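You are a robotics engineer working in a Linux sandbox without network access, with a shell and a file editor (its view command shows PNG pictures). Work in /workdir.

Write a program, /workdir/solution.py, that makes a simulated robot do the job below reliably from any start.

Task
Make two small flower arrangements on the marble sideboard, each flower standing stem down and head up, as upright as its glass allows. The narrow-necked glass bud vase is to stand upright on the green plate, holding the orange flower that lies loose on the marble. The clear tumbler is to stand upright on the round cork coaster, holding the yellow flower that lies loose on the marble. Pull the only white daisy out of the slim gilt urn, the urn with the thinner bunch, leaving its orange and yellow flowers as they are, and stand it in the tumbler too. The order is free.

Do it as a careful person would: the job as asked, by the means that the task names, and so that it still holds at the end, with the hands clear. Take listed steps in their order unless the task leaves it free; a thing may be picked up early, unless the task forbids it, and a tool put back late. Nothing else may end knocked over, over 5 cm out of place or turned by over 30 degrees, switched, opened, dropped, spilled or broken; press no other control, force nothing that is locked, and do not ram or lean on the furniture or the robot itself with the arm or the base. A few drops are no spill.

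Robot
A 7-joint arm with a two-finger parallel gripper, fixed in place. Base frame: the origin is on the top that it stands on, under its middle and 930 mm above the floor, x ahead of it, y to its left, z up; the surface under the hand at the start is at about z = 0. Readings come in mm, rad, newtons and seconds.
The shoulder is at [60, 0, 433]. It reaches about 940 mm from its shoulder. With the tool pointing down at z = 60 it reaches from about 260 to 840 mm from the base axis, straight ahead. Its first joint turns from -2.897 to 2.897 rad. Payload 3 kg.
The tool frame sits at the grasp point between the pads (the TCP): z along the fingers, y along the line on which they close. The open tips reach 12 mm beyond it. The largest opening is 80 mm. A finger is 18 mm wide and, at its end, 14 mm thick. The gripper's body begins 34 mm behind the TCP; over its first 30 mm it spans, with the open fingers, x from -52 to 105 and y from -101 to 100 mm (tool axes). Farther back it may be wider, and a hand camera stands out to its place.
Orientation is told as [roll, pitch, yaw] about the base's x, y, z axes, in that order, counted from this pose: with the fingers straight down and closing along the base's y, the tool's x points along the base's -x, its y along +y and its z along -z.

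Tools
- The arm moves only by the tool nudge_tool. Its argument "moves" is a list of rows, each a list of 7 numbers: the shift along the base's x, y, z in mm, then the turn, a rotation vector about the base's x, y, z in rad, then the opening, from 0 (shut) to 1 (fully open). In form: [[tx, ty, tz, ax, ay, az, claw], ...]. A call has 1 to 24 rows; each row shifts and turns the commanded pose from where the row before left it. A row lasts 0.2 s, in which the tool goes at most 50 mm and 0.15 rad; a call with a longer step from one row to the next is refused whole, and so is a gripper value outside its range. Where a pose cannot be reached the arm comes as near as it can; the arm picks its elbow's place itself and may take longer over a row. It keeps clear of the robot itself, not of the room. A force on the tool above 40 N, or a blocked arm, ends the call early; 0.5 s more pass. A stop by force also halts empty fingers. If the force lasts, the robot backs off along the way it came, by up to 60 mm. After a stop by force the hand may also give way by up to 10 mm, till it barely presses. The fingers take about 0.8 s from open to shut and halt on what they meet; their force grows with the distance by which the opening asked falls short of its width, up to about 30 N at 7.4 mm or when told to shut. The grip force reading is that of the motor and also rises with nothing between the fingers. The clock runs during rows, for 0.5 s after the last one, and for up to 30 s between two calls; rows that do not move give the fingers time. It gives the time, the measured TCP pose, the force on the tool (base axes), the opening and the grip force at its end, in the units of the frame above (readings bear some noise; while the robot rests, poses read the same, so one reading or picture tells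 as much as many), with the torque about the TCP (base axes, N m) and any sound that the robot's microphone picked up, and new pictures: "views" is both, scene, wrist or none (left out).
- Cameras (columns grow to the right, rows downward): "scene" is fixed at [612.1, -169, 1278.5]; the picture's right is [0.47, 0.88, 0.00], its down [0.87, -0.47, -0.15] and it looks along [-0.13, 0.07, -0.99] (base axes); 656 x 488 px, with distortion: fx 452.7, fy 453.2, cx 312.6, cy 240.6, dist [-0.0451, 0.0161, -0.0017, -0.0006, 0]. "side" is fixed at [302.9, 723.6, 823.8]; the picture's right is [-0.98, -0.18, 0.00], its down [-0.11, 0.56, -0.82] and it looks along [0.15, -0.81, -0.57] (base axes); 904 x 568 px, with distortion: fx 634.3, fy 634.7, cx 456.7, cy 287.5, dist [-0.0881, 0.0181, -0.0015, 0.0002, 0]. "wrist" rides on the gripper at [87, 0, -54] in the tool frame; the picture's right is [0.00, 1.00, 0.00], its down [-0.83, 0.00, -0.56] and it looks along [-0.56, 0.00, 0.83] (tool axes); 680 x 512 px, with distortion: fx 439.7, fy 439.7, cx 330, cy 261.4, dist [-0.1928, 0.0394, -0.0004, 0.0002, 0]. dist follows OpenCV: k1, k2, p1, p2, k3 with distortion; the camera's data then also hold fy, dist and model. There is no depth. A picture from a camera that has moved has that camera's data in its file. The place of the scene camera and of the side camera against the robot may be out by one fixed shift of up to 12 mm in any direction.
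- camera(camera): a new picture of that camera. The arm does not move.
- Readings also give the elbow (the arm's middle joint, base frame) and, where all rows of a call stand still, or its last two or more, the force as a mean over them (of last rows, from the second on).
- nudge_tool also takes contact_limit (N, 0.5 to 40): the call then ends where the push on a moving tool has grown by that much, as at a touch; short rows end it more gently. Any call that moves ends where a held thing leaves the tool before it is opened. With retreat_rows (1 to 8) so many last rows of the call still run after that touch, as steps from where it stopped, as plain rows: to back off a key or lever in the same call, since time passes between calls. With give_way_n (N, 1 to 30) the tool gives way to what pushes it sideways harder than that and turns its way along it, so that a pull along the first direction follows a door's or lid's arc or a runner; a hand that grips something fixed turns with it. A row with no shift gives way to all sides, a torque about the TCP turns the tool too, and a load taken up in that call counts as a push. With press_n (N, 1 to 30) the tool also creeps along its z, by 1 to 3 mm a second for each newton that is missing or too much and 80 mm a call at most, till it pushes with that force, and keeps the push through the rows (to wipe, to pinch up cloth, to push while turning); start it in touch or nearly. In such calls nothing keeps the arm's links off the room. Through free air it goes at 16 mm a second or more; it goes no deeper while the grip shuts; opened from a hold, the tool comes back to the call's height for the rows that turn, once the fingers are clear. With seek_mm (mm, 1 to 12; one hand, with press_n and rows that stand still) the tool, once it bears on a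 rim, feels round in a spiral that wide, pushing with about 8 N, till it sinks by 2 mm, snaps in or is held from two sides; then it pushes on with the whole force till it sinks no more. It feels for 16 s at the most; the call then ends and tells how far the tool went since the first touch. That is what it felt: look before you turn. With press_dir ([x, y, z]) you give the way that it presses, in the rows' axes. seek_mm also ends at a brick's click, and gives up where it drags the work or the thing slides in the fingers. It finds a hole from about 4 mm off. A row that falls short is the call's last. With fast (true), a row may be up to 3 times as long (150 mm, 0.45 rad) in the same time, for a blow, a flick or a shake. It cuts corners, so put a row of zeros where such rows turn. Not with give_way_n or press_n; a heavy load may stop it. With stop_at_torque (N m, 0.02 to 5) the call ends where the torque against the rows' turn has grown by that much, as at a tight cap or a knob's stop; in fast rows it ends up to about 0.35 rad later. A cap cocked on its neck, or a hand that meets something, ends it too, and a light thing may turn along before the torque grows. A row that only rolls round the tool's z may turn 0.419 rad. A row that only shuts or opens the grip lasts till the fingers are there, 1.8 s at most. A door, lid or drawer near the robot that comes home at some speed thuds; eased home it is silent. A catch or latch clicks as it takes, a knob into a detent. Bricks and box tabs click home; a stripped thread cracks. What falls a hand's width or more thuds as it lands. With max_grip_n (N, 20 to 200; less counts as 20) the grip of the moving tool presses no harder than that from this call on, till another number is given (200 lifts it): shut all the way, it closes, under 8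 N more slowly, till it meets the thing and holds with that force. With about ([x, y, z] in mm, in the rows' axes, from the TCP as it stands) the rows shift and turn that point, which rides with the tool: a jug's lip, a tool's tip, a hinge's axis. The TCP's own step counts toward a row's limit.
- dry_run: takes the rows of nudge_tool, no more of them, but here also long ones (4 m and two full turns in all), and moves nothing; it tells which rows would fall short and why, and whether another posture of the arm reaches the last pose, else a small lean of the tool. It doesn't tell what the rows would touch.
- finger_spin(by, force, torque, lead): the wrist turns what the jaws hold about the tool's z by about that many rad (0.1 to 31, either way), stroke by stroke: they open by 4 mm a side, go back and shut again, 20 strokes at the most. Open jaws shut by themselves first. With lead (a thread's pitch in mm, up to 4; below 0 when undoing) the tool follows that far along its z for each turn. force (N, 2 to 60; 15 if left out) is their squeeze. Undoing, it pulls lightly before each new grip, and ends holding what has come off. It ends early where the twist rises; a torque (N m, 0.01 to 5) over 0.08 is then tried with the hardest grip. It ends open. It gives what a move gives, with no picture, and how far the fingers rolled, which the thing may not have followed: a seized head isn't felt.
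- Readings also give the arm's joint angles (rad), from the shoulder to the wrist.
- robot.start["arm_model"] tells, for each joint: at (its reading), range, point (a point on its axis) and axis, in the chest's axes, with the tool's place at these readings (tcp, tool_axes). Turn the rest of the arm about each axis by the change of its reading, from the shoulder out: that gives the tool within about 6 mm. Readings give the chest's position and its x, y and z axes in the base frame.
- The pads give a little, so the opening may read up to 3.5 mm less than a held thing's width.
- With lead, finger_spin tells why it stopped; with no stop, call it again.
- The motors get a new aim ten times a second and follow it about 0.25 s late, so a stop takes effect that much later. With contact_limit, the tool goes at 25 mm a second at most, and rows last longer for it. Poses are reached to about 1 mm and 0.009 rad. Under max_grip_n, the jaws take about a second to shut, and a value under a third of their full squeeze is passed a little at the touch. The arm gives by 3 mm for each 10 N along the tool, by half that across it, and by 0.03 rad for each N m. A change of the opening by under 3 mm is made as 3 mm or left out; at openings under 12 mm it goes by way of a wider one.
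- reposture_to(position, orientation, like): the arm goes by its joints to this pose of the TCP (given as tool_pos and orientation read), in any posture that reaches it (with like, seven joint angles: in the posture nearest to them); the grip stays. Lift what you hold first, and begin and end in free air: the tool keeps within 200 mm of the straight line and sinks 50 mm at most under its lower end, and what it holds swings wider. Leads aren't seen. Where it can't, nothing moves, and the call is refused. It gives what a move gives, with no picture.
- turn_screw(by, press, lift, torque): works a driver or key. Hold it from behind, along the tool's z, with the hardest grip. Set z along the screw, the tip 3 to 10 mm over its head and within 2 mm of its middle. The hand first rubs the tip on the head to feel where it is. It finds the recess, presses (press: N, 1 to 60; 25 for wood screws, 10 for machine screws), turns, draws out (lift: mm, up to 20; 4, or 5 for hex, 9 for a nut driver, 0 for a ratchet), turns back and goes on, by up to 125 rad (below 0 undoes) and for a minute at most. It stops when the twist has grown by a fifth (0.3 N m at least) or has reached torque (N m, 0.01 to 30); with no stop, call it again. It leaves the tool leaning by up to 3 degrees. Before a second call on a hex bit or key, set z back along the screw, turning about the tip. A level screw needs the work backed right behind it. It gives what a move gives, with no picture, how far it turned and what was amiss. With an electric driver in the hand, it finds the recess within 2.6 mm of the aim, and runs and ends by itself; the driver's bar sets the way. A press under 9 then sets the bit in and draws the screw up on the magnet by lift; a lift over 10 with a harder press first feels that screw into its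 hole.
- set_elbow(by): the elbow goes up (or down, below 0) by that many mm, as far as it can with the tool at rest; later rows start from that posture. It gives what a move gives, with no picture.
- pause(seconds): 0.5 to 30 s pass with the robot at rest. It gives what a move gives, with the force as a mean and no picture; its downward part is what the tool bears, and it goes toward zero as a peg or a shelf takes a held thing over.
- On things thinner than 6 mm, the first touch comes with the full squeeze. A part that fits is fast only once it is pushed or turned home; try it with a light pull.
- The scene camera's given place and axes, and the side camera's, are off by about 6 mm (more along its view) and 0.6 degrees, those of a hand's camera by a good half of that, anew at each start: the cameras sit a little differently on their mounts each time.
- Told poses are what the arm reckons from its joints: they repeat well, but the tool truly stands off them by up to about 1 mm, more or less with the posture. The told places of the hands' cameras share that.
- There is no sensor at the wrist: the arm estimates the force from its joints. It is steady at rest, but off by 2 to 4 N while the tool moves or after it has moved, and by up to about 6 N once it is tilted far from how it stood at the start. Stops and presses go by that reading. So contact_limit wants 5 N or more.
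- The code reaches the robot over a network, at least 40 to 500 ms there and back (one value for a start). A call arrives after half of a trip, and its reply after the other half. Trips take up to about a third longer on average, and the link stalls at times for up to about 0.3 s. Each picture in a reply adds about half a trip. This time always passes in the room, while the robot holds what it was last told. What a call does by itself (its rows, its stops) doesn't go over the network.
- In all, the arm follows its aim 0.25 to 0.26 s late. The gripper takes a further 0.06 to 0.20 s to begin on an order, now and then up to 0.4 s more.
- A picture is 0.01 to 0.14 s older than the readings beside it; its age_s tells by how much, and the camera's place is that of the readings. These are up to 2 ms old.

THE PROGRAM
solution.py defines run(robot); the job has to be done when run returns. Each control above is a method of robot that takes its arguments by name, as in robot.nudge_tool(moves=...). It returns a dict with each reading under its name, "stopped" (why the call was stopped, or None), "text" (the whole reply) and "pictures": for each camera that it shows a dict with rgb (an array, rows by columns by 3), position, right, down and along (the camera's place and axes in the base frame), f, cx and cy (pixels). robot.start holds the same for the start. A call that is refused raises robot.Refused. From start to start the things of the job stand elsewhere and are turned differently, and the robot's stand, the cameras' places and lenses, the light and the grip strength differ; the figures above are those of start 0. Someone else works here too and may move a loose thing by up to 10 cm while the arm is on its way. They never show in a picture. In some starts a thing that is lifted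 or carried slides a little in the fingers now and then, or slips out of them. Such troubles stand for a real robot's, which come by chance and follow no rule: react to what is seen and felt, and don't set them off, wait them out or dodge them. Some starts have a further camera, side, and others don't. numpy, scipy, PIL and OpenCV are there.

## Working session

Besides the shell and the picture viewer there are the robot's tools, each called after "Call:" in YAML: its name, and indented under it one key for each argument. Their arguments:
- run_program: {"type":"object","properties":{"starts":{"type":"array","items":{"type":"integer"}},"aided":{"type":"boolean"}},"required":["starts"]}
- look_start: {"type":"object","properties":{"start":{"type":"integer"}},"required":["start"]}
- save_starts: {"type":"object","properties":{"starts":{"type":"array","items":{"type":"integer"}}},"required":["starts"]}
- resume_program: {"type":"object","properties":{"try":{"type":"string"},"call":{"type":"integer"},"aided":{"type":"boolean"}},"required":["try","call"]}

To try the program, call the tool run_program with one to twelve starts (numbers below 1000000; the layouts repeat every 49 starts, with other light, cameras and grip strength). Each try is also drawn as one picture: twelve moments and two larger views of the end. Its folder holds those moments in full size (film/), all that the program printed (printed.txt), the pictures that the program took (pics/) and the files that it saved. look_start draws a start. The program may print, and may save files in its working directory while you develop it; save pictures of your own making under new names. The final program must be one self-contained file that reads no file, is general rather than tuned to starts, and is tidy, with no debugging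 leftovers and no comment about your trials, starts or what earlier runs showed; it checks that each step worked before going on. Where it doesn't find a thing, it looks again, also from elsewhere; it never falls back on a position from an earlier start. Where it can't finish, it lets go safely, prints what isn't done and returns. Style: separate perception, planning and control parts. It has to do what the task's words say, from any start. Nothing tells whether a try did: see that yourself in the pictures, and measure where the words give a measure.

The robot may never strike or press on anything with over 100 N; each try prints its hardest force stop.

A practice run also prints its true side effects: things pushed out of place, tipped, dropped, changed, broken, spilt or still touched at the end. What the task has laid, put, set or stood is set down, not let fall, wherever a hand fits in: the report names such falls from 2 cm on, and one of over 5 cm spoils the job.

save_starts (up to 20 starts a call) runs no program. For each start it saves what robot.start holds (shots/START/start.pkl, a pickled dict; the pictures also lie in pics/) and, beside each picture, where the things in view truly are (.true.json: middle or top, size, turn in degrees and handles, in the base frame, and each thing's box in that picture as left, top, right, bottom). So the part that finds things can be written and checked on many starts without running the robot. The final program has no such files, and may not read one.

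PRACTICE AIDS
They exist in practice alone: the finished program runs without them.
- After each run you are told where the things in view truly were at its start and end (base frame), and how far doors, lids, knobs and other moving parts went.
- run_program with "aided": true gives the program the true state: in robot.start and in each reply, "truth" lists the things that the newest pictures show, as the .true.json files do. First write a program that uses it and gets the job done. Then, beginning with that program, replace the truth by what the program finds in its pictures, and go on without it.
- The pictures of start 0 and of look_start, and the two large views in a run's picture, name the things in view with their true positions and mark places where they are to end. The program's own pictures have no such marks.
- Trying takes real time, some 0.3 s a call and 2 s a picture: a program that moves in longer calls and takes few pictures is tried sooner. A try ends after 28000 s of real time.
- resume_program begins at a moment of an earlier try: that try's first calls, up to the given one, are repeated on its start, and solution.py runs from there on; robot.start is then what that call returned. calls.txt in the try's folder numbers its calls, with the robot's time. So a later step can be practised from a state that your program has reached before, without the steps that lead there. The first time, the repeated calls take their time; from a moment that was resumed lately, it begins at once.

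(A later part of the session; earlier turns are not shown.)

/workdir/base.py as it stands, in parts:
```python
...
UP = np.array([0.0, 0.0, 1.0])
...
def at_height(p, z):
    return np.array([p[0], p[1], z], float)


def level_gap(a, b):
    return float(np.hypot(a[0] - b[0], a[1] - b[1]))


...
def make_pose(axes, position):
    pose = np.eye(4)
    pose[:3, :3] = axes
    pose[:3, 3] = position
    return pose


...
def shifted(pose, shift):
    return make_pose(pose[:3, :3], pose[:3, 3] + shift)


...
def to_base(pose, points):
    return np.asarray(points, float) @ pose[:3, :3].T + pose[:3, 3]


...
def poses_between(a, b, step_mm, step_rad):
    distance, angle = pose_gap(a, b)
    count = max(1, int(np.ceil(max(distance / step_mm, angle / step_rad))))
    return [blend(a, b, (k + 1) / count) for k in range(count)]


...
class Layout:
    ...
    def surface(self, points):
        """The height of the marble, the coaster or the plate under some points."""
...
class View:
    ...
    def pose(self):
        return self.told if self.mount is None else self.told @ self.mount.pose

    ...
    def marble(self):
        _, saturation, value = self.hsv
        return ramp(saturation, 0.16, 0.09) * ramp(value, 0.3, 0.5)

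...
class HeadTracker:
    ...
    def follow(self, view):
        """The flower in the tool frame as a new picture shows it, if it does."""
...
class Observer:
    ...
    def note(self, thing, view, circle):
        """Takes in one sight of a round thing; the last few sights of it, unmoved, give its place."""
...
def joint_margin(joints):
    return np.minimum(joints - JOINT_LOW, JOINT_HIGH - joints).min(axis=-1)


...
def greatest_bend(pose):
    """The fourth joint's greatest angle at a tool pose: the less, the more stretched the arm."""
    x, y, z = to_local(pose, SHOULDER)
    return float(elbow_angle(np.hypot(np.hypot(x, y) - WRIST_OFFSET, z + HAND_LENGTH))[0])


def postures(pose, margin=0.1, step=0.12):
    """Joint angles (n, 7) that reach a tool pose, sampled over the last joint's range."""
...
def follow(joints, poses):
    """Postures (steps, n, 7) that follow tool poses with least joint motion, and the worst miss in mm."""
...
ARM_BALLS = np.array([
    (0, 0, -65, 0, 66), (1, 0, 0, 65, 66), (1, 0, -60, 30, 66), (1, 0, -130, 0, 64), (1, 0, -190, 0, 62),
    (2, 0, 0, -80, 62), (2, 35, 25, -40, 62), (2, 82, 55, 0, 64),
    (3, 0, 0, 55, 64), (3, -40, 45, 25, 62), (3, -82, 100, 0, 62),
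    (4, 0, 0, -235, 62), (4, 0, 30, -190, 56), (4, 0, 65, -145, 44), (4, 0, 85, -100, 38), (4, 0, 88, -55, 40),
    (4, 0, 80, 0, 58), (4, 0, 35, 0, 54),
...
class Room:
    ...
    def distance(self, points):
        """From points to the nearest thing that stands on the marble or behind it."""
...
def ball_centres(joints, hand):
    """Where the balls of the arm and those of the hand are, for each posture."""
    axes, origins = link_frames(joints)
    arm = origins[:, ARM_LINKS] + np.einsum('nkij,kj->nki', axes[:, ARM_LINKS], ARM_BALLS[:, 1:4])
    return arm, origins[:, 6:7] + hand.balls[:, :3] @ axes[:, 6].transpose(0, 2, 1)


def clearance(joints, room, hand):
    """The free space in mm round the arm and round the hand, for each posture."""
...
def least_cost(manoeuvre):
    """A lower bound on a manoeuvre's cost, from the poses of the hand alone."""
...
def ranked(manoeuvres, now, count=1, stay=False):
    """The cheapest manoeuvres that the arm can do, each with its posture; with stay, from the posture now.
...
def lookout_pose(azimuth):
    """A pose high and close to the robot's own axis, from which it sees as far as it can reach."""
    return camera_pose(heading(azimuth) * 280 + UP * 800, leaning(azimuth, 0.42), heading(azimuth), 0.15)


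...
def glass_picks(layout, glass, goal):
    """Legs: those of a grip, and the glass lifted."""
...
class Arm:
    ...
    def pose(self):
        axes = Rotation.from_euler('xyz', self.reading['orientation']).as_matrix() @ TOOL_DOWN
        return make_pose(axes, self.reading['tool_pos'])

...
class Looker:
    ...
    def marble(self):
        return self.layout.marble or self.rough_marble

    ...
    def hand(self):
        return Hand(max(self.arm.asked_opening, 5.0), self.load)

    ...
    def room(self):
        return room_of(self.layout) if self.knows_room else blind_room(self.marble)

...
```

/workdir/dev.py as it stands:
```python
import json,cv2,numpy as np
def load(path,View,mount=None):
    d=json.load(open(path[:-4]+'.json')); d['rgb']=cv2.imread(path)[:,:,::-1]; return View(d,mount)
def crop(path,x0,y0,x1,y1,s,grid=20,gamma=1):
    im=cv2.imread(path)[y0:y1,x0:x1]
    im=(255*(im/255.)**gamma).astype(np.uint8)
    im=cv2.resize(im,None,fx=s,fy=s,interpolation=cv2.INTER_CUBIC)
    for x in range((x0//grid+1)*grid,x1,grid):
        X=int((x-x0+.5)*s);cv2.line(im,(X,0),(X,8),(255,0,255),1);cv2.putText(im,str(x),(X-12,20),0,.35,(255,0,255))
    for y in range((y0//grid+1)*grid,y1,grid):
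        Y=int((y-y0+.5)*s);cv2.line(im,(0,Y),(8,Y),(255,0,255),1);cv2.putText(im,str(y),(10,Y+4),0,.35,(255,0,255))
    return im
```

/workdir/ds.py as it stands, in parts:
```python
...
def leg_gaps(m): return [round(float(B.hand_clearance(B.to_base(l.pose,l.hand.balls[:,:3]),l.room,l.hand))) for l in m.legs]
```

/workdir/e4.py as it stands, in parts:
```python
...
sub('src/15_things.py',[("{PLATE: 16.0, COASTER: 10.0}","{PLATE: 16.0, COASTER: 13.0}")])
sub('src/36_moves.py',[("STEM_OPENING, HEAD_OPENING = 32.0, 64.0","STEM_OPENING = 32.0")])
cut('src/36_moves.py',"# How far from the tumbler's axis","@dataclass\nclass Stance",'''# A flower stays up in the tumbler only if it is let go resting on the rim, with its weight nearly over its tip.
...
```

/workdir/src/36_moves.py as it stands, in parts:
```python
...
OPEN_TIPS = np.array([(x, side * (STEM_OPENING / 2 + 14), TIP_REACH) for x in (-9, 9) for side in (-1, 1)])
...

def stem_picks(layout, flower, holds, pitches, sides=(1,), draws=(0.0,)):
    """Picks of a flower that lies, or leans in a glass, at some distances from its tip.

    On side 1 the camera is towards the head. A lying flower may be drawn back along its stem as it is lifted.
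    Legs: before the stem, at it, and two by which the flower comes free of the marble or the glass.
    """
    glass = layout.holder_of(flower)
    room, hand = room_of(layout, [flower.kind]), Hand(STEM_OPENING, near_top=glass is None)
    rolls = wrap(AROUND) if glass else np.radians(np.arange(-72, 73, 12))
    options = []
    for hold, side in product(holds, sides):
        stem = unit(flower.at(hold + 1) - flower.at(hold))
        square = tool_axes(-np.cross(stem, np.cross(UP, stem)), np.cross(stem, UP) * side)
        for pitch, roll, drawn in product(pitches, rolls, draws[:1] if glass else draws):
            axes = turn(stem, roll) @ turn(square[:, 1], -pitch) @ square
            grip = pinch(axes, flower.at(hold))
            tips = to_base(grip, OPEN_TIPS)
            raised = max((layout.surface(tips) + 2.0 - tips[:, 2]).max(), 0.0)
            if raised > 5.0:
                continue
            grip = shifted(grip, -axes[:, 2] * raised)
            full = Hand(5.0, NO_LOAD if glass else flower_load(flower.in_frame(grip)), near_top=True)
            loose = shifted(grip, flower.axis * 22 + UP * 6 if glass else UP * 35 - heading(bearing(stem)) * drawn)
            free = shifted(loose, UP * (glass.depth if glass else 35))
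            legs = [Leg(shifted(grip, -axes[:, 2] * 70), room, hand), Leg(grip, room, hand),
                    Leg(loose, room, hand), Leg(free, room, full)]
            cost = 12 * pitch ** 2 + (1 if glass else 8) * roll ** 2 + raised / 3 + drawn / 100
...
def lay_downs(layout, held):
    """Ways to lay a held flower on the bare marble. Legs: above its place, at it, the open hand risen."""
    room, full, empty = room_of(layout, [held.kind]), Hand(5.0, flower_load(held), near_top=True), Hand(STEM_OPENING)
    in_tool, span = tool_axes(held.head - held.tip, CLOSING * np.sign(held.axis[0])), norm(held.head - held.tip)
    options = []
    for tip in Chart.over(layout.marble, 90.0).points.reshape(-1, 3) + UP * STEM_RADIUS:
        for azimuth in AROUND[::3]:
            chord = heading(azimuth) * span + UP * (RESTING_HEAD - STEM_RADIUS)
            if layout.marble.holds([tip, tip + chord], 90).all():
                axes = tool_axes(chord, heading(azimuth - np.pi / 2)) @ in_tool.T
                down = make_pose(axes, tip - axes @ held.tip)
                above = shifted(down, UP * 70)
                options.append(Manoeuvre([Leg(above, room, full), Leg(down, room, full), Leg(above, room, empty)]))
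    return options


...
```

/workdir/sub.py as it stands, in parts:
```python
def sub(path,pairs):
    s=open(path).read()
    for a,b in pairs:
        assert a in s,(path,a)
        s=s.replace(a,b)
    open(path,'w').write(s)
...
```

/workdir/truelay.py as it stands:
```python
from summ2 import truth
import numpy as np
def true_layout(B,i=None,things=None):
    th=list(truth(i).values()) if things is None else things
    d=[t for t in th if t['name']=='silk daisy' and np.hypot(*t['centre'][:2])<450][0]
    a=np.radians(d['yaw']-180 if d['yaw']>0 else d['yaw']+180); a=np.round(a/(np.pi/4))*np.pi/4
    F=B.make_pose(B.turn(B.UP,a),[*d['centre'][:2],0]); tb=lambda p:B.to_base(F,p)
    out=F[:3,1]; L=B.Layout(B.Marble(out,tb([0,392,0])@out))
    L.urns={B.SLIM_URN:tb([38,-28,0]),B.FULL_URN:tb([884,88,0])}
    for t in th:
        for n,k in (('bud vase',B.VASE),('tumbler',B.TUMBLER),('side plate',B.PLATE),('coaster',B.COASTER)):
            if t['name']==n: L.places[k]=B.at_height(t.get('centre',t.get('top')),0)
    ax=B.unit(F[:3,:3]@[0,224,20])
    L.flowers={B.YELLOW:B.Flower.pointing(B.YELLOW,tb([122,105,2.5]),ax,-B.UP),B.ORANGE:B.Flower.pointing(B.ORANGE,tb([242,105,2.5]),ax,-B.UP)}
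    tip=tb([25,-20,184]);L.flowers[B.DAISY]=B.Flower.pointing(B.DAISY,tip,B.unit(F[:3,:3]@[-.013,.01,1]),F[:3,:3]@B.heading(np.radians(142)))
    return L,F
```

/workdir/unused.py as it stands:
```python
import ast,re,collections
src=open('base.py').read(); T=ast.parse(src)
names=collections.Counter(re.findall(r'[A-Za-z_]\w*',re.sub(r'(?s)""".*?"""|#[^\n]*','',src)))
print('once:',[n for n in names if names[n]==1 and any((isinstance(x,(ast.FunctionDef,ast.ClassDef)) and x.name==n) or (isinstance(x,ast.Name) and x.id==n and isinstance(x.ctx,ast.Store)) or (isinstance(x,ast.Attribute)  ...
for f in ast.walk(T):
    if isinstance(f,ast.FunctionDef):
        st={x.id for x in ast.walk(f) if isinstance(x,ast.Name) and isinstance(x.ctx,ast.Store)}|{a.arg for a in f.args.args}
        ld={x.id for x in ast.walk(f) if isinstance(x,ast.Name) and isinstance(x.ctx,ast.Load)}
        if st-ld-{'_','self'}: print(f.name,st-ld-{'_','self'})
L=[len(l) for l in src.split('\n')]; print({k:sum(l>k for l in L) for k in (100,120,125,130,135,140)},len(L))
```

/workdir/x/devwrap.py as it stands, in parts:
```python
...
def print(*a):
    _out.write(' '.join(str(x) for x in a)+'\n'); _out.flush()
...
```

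```bash
cd /workdir && python3 - <<'E'
from sub import sub
sub('src/36_moves.py',[("""def stem_picks(""","""def room_below(layout, pose):
    \"\"\"How far the tips of the fingers, open for a stem, are above what is below them.\"\"\"
    tips = to_base(pose, OPEN_TIPS)
    return (tips[:, 2] - layout.surface(tips)).min()


def stem_picks("""),
("""            tips = to_base(grip, OPEN_TIPS)
            raised = max((layout.surface(tips) + 2.0 - tips[:, 2]).max(), 0.0)
""","""            raised = max(2.0 - room_below(layout, grip), 0.0)
"""),
("""                down = make_pose(axes, tip - axes @ held.tip)
""","""                down = make_pose(axes, tip - axes @ held.tip)
                down = shifted(down, UP * max(6.0 - room_below(layout, down), 0.0))
""")])
E
./build.sh; cat src/30_arm.py; cat x/hook.py; cat t51.py
```

```text
# =============================================================================
# Planning: the arm's kinematics
# =============================================================================

SHOULDER = np.array([60.0, 0.0, 433.0])
UPPER_ARM, ELBOW_OFFSET, FOREARM, WRIST_OFFSET, HAND_LENGTH = 316.0, 82.5, 384.0, 88.0, 207.0
JOINT_LOW = np.array([-2.862, -1.727, -2.862, 0.105, -2.862, -0.575, -3.647])
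JOINT_HIGH = np.array([2.862, 1.727, 2.862, 3.036, 2.862, 3.124, 2.076])
QUARTER = np.array([[1.0, 0, 0], [0, 0, -1], [0, 1, 0]])
LINK_TWIST = [np.eye(3), QUARTER.T, QUARTER, QUARTER, QUARTER.T, QUARTER, QUARTER]
LINK_SHIFT = np.array([SHOULDER, [0, 0, 0], [0, -UPPER_ARM, 0], [ELBOW_OFFSET, 0, 0],
                       [-ELBOW_OFFSET, FOREARM, 0], [0, 0, 0], [WRIST_OFFSET, -HAND_LENGTH, 0]])
JOINT_SIGN = np.array([1, 1, 1, -1, 1, -1, 1.0])
JOINT_ZERO = np.array([0, 0, 0, 0, 0, np.pi, np.pi])


def about_z(angles):
    out = np.zeros(np.shape(angles) + (3, 3))
    out[..., 0, 0] = out[..., 1, 1] = np.cos(angles)
    out[..., 1, 0] = np.sin(angles)
    out[..., 0, 1] = -out[..., 1, 0]
    out[..., 2, 2] = 1
    return out


def link_frames(joints):
    """Axes (n, 7, 3, 3) and origins (n, 7, 3) of the links; the last link is the tool."""
    spins = about_z(np.atleast_2d(joints) * JOINT_SIGN + JOINT_ZERO)
    axes, origins = np.empty_like(spins), np.empty(spins.shape[:3])
    frame, origin = np.eye(3), np.zeros(3)
    for k in range(7):
        origin = origin + frame @ LINK_SHIFT[k]
        frame = frame @ LINK_TWIST[k] @ spins[:, k]
        axes[:, k], origins[:, k] = frame, origin
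    return axes, origins


def tool_pose(joints):
    axes, origins = link_frames(joints)
    return make_pose(axes[0, 6], origins[0, 6])


def joint_margin(joints):
    return np.minimum(joints - JOINT_LOW, JOINT_HIGH - joints).min(axis=-1)


def elbow_angle(span):
    """The fourth joint's angle that puts the wrist so far from the shoulder, and whether there is one."""
    upper, fore = np.hypot(UPPER_ARM, ELBOW_OFFSET), np.hypot(FOREARM, ELBOW_OFFSET)
    cos_bend = (span ** 2 - upper ** 2 - fore ** 2) / (2 * upper * fore)
    straight = np.arctan2(ELBOW_OFFSET, UPPER_ARM) + np.arctan2(ELBOW_OFFSET, FOREARM)
    return straight + np.arccos(np.clip(cos_bend, -1, 1)), np.abs(cos_bend) < 1


def greatest_bend(pose):
    """The fourth joint's greatest angle at a tool pose: the less, the more stretched the arm."""
    x, y, z = to_local(pose, SHOULDER)
    return float(elbow_angle(np.hypot(np.hypot(x, y) - WRIST_OFFSET, z + HAND_LENGTH))[0])


def postures(pose, margin=0.1, step=0.12):
    """Joint angles (n, 7) that reach a tool pose, sampled over the last joint's range."""
    q7 = np.tile(np.arange(JOINT_LOW[6] + margin, JOINT_HIGH[6] - margin, step), 2)
    branch = np.repeat([1.0, -1.0], len(q7) // 2)
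    frame6 = pose[:3, :3] @ about_z(-q7 - np.pi) @ QUARTER.T
    back = SHOULDER - (pose[:3, 3] - frame6 @ LINK_SHIFT[6])
    q4, within_reach = elbow_angle(np.linalg.norm(back, axis=1))
    vx = UPPER_ARM * np.sin(q4) + ELBOW_OFFSET * (1 - np.cos(q4))
    vy = -UPPER_ARM * np.cos(q4) - ELBOW_OFFSET * np.sin(q4) - FOREARM
    local = np.einsum('nij,ni->nj', frame6, back)
    sin5 = local[:, 2] / vx
    q5 = np.arctan2(sin5, branch * np.sqrt(np.maximum(1 - sin5 ** 2, 0)))
    spin6 = np.arctan2(vy, vx * np.cos(q5)) - np.arctan2(local[:, 1], local[:, 0])
    q6 = wrap(np.pi - spin6 - 1.3) + 1.3
    frame3 = frame6 @ about_z(-spin6) @ QUARTER.T @ about_z(-q5) @ QUARTER @ about_z(q4) @ QUARTER.T
    q1 = np.arctan2(frame3[:, 1, 2], frame3[:, 0, 2])
    q2 = np.arccos(np.clip(frame3[:, 2, 2], -1, 1))
    q3 = np.arctan2(frame3[:, 2, 1], -frame3[:, 2, 0])
    exists = within_reach & (np.abs(sin5) < 1)
    forward = np.column_stack([q1, q2, q3, q4, q5, q6, q7])[exists]
    backward = np.column_stack([wrap(q1 + np.pi), -q2, wrap(q3 + np.pi), q4, q5, q6, q7])[exists]
    found = np.vstack([forward, backward])
    return found[joint_margin(found) > margin]


def jacobians(axes, origins):
    """How the tool moves (in m) and turns for each joint: (n, 6, 7)."""
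    spin = axes[:, :, :, 2] * JOINT_SIGN[:, None]
    move = np.cross(spin, origins[:, 6:7] - origins) / 1000
    return np.concatenate([move, spin], axis=2).transpose(0, 2, 1)


def follow(joints, poses):
    """Postures (steps, n, 7) that follow tool poses with least joint motion, and the worst miss in mm."""
    joints = np.atleast_2d(joints).copy()
    track, worst = [], np.zeros(len(joints))
    for pose in poses:
        for attempt in range(4):
            axes, origins = link_frames(joints)
            twist = 0.5 * np.cross(axes[:, 6].transpose(0, 2, 1), pose[:3, :3].T).sum(1)
            error = np.hstack([(pose[:3, 3] - origins[:, 6]) / 1000, twist])
            miss = np.linalg.norm(error * [1000, 1000, 1000, 200, 200, 200], axis=1)
            if attempt == 3 or miss.max() < 0.3:
                break
            jac = jacobians(axes, origins)
            gain = np.linalg.solve(jac @ jac.transpose(0, 2, 1) + 2e-4 * np.eye(6), error[:, :, None])
            joints = joints + np.clip((jac.transpose(0, 2, 1) @ gain)[:, :, 0], -0.3, 0.3)
        worst = np.maximum(worst, miss)
        track.append(joints)
    return np.array(track), worst



_move=Arm.move
def _m(self,poses,step=25.0,contact=None):
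    if contact and len(poses)==2 and self.asked_opening==FULL_OPENING and _J[0].layout.held is None and self.pose[2,3]<160:
        foot=np.array([*_true['tumbler'][:2],0]); away=unit(at_height(foot-SHOULDER,0))
        def rep(goal):
            tips=to_base(self.pose,[(0,40,12),(0,-40,12)])-foot; tip=tips[np.argmax(tips@away)]
            print('      tip radial',round(tip@away,1),'z',round(tip[2],1),'miss',goal[:3,3]-self.pose[:3,3],'F',round(np.array(self.reading['ft_force'])@away,1),self.reading['ft_force'],'q4',self.joints[3],self.reading['stopped'])
        rep(self.pose); print(self.pose[:3,2]*100,self.pose[:3,1]*100,away*100)
        start=self.pose
        for goal in [*poses_between(start,poses[0],12,1),*poses_between(poses[0],poses[1],4,1)]:
            self.glide([goal],6.0,15); rep(goal); self.picture('wrist')
        return
    _move(self,poses,step,contact)
Arm.move=_m
MOST_STEPS=2
from ds import *
import sys
rng=np.random.default_rng(int(sys.argv[1])); n=0; bad=0; T=[]
q0=B.postures(B.lookout_pose(0.0))[0]
for i in range(49):
    L,F=true_layout(B,i); p=L.places[B.TUMBLER]
    room=B.room_of(L,[B.TUMBLER]); a=rng.uniform(0,6.283,200); d=rng.uniform(45,100,200)
    q=p+np.column_stack([np.cos(a)*d,np.sin(a)*d,0*a])
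    ok=(room.distance(q+B.UP*3)>42)&(room.distance(q+B.UP*50)>45)&L.marble.holds(q,45)
    for x in q[ok][:4]:
        L.places[B.TUMBLER]=x; t=time.time(); n+=1
        m=B.plan_glass_pick(L,B.TUMBLER,L.places[B.COASTER]+B.UP*6,q0); T.append(time.time()-t)
        if m is None or m.cost>16: bad+=m is None; print(i,'reach %.0f'%np.hypot(x[0]-60,x[1]),'local',B.to_local(F,x)[:2],'urn %.0f'%B.level_gap(x,L.urns[B.FULL_URN]),m and round(m.cost,1),'%.1f'%T[-1],flush=True)
print(n,bad,np.percentile(T,[50,90,100]))
```

```bash
cd /workdir && python3 t51.py 5 > /tmp/a.txt & cd /workdir && python3 t18.py "range(0,49)" > /tmp/b.txt 2>&1; wait; cat /tmp/a.txt; tail -8 /tmp/b.txt | cut -c1-200; python3 unused.py
```

```text
0 reach 909 local [692.3 -77.1] urn 253 None 0.4
37 reach 933 local [741.6  26.5] urn 155 None 0.3
46 reach 945 local [726.5  77.1] urn 158 None 0.2
47 reach 930 local [708.6 -22.2] urn 207 None 0.3
48 reach 923 local [709.8  16.6] urn 188 None 0.4
48 reach 941 local [733.3  47.6] urn 156 None 0.2
196 6 [0.6 2.1 7. ]
41 r 616 t 1.0 D 1.6 az -23 pick 0.4 Y 1.5 az 112 fing -180 pick 0.2 O 1.0
42 r 590 t 4.4 D 5.0 az -87 pick 3.1 Y 4.6 az 153 fing -180 pick 0.8 O 1.3
43 r 719 t 5.1 D 1.8 az -106 pick 0.3 Y 1.9 az -31 fing 0 pick 0.2 O 1.0
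44 r 742 t 3.3 D 1.6 az -131 pick 0.4 Y 1.2 az 154 fing -180 pick 0.2 O 0.9
45 r 689 t 1.0 D 1.2 az -180 pick 0.3 Y 0.7 az 105 fing -180 pick 0.2 O 1.0
46 r 707 t 2.5 D 1.8 az -135 pick 0.4 Y 1.6 az 150 fing -180 pick 0.2 O 1.0
47 r 619 t 0.9 D 2.8 az -80 pick 2.9 Y 0.7 az 145 fing 180 pick 0.4 O 1.2
48 r 714 t 0.9 D 2.7 az -135 pick 2.9 Y 0.8 az 135 fing -180 pick 0.3 O 1.1
once: ['numpy']
{100: 255, 120: 0, 125: 0, 130: 0, 135: 0, 140: 0} 2704
```

```bash
cd /workdir && cat > t62.py <<'E'
from ds import *
q0=B.postures(B.lookout_pose(0.0))[0]
for i,loc in ((0,(692.3,-77.1)),(37,(741.6,26.5)),(47,(708.6,-22.2)),(48,(709.8,16.6))):
    L,F=true_layout(B,i); x=B.at_height(B.to_base(F,[*loc,0]),0); L.places[B.TUMBLER]=x
    goal=L.places[B.COASTER]+B.UP*6
    P=B.glass_picks(L,B.TUMBLER,goal); H=[m for m in P if m.note.push]
    print(i,x,'wall gap',round(x@L.marble.outward-L.marble.back),'finite',sum(np.isfinite(B.least_cost(m)) for m in P),'ranked',len(B.ranked(P,q0,16)))
    rows=sorted(((min(leg_gaps(m)),leg_gaps(m),round(min(B.greatest_bend(p) for p in m.poses),2),m.cost,m) for m in H),key=lambda r:-r[0])
    rows=[r for r in rows if r[2]>.55]
    for r in rows[:4]:
        m=r[4]; l=m.legs[int(np.argmin(r[1]))]; c=B.to_base(l.pose,l.hand.balls[:,:3]); k=np.argmin(l.room.distance(c)-l.hand.balls[:,3]); print('   ',r[1:4],'ball',l.hand.balls[k],c[k],'tool x',l.pose[:3,0]*100)
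E
python3 t62.py
```

```text
0 [ 930.3 -262.1    0. ] wall gap 223 finite 60 ranked 0
    ([47, 56, 21, 21, 44], 0.96, np.float64(4.0)) ball [  0. -84. -52.  21.] [ 774.2 -215.1   52.7] tool x [28.8 95.8  0. ]
    ([52, 60, 25, 21, 44], 1.02, np.float64(5.5)) ball [  0. -84. -52.  21.] [ 753.1 -208.7   52.7] tool x [28.8 95.8  0. ]
    ([57, 64, 29, 21, 44], 1.06, np.float64(6.75)) ball [  0. -84. -52.  21.] [ 753.1 -208.7   52.7] tool x [28.8 95.8  0. ]
    ([47, 56, 21, 21, 44], 0.96, np.float64(4.0)) ball [  0.  84. -52.  21.] [ 774.2 -215.1   52.7] tool x [-28.8 -95.8  -0. ]
37 [ 979.6 -158.5    0. ] wall gap 326 finite 20 ranked 0
    ([31, 25, 25, 21, 44], 0.68, np.float64(5.5)) ball [  0.  78. -84.  28.] [ 903.6 -145.4  177.6] tool x [17.  98.5  0. ]
    ([32, 25, 29, 21, 44], 0.78, np.float64(6.75)) ball [  0.  78. -84.  28.] [ 903.6 -145.4  177.6] tool x [17.  98.5  0. ]
    ([31, 25, 25, 21, 44], 0.68, np.float64(5.5)) ball [  0. -78. -84.  28.] [ 903.6 -145.4  177.6] tool x [-17.  -98.5  -0. ]
    ([32, 25, 29, 21, 44], 0.78, np.float64(6.75)) ball [  0. -78. -84.  28.] [ 903.6 -145.4  177.6] tool x [-17.  -98.5  -0. ]
47 [851.8 488.4   0. ] wall gap 278 finite 26 ranked 0
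    ([47, 56, 21, 21, 44], 0.61, np.float64(4.0)) ball [  0.  78. -84.  28.] [804.8 459.4 177.6] tool x [-52.5  85.1  -0. ]
    ([52, 60, 25, 21, 44], 0.75, np.float64(5.5)) ball [ 92.   0. -65.  22.] [695.5 500.1 114.6] tool x [-52.5  85.1  -0. ]
    ([57, 64, 29, 21, 44], 0.82, np.float64(6.75)) ball [ 92.   0. -65.  22.] [695.5 500.1 114.6] tool x [-52.5  85.1  -0. ]
    ([47, 56, 21, 21, 44], 0.61, np.float64(4.0)) ball [  0. -78. -84.  28.] [804.8 459.4 177.6] tool x [ 52.5 -85.1   0. ]
48 [825.2 516.6   0. ] wall gap 317 finite 52 ranked 0
    ([47, 53, 21, 21, 44], 0.77, np.float64(4.0)) ball [  0. -84. -52.  21.] [690.  425.4  52.7] tool x [-56.   82.9  -0. ]
    ([52, 53, 25, 21, 44], 0.86, np.float64(5.5)) ball [  0. -84. -52.  21.] [671.8 413.1  52.7] tool x [-56.   82.9  -0. ]
    ([57, 53, 29, 21, 44], 0.91, np.float64(6.75)) ball [  0. -84. -52.  21.] [671.8 413.1  52.7] tool x [-56.   82.9  -0. ]
    ([47, 53, 21, 21, 44], 0.77, np.float64(4.0)) ball [  0.  84. -52.  21.] [690.  425.4  52.7] tool x [ 56.  -82.9   0. ]
```

```bash
cd /workdir && cat >> t62.py <<'E'
    best=[]
    for m in P:
        if not np.isfinite(B.least_cost(m)): continue
        J=B.postures(m.legs[0].pose)
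        if not len(J): continue
        poses=[p for a,b in zip(m.legs,m.legs[1:]) for p in B.poses_between(a.pose,b.pose,25,.15)]
        tr,miss=B.follow(J,poses); l=m.legs[1]
        ag=B.clearance(tr.reshape(-1,7),l.room,l.hand)[0].reshape(tr.shape[:2]).min(0)
        ok=(miss<1.5)&(tr[...,3].min(0)>.6)&(B.joint_margin(tr).min(0)>.08)
        if ok.any():
            k=np.flatnonzero(ok)[np.argmax(ag[ok])]; arm=B.ball_centres(tr[:,k],l.hand)[0]; d=l.room.distance(arm)-B.ARM_BALLS[:,4]; a,b=np.unravel_index(np.argmin(d),d.shape)
            best.append((round(ag[k],1),b,arm[a,b],m.note.push,round(B.level_gap(arm[a,b],L.urns[B.SLIM_URN])),round(B.level_gap(arm[a,b],L.places[B.VASE]))))
    print('  best arm gaps',sorted(best,key=lambda r:-r[0])[:2])
E
python3 t62.py | grep -v "ball \["
```

```text
0 [ 930.3 -262.1    0. ] wall gap 223 finite 60 ranked 0
  best arm gaps [(np.float64(4.5), np.int64(8), array([387.8, -38.7, 406. ]), 8.0, 207, 150), (np.float64(3.0), np.int64(8), array([387.6, -41.1, 407.1]), 8.0, 205, 148)]
37 [ 979.6 -158.5    0. ] wall gap 326 finite 20 ranked 0
  best arm gaps [(np.float64(-20.4), np.int64(8), array([381.7, -55.4, 377.1]), 8.0, 190, 153), (np.float64(-21.7), np.int64(8), array([381.5, -56.8, 377.2]), 8.0, 188, 152)]
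47 [851.8 488.4   0. ] wall gap 278 finite 26 ranked 0
  best arm gaps [(np.float64(-27.8), np.int64(8), array([330.9, 183.9, 382.9]), 8.0, 181, 163), (np.float64(-35.1), np.int64(8), array([335.8, 176.8, 384.4]), 8.0, 173, 159)]
48 [825.2 516.6   0. ] wall gap 317 finite 52 ranked 0
  best arm gaps [(np.float64(-1.6), np.int64(8), array([317.7, 204.6, 395. ]), 8.0, 205, 142), (np.float64(-3.5), np.int64(8), array([319.1, 202.8, 395.6]), 8.0, 203, 141)]
```

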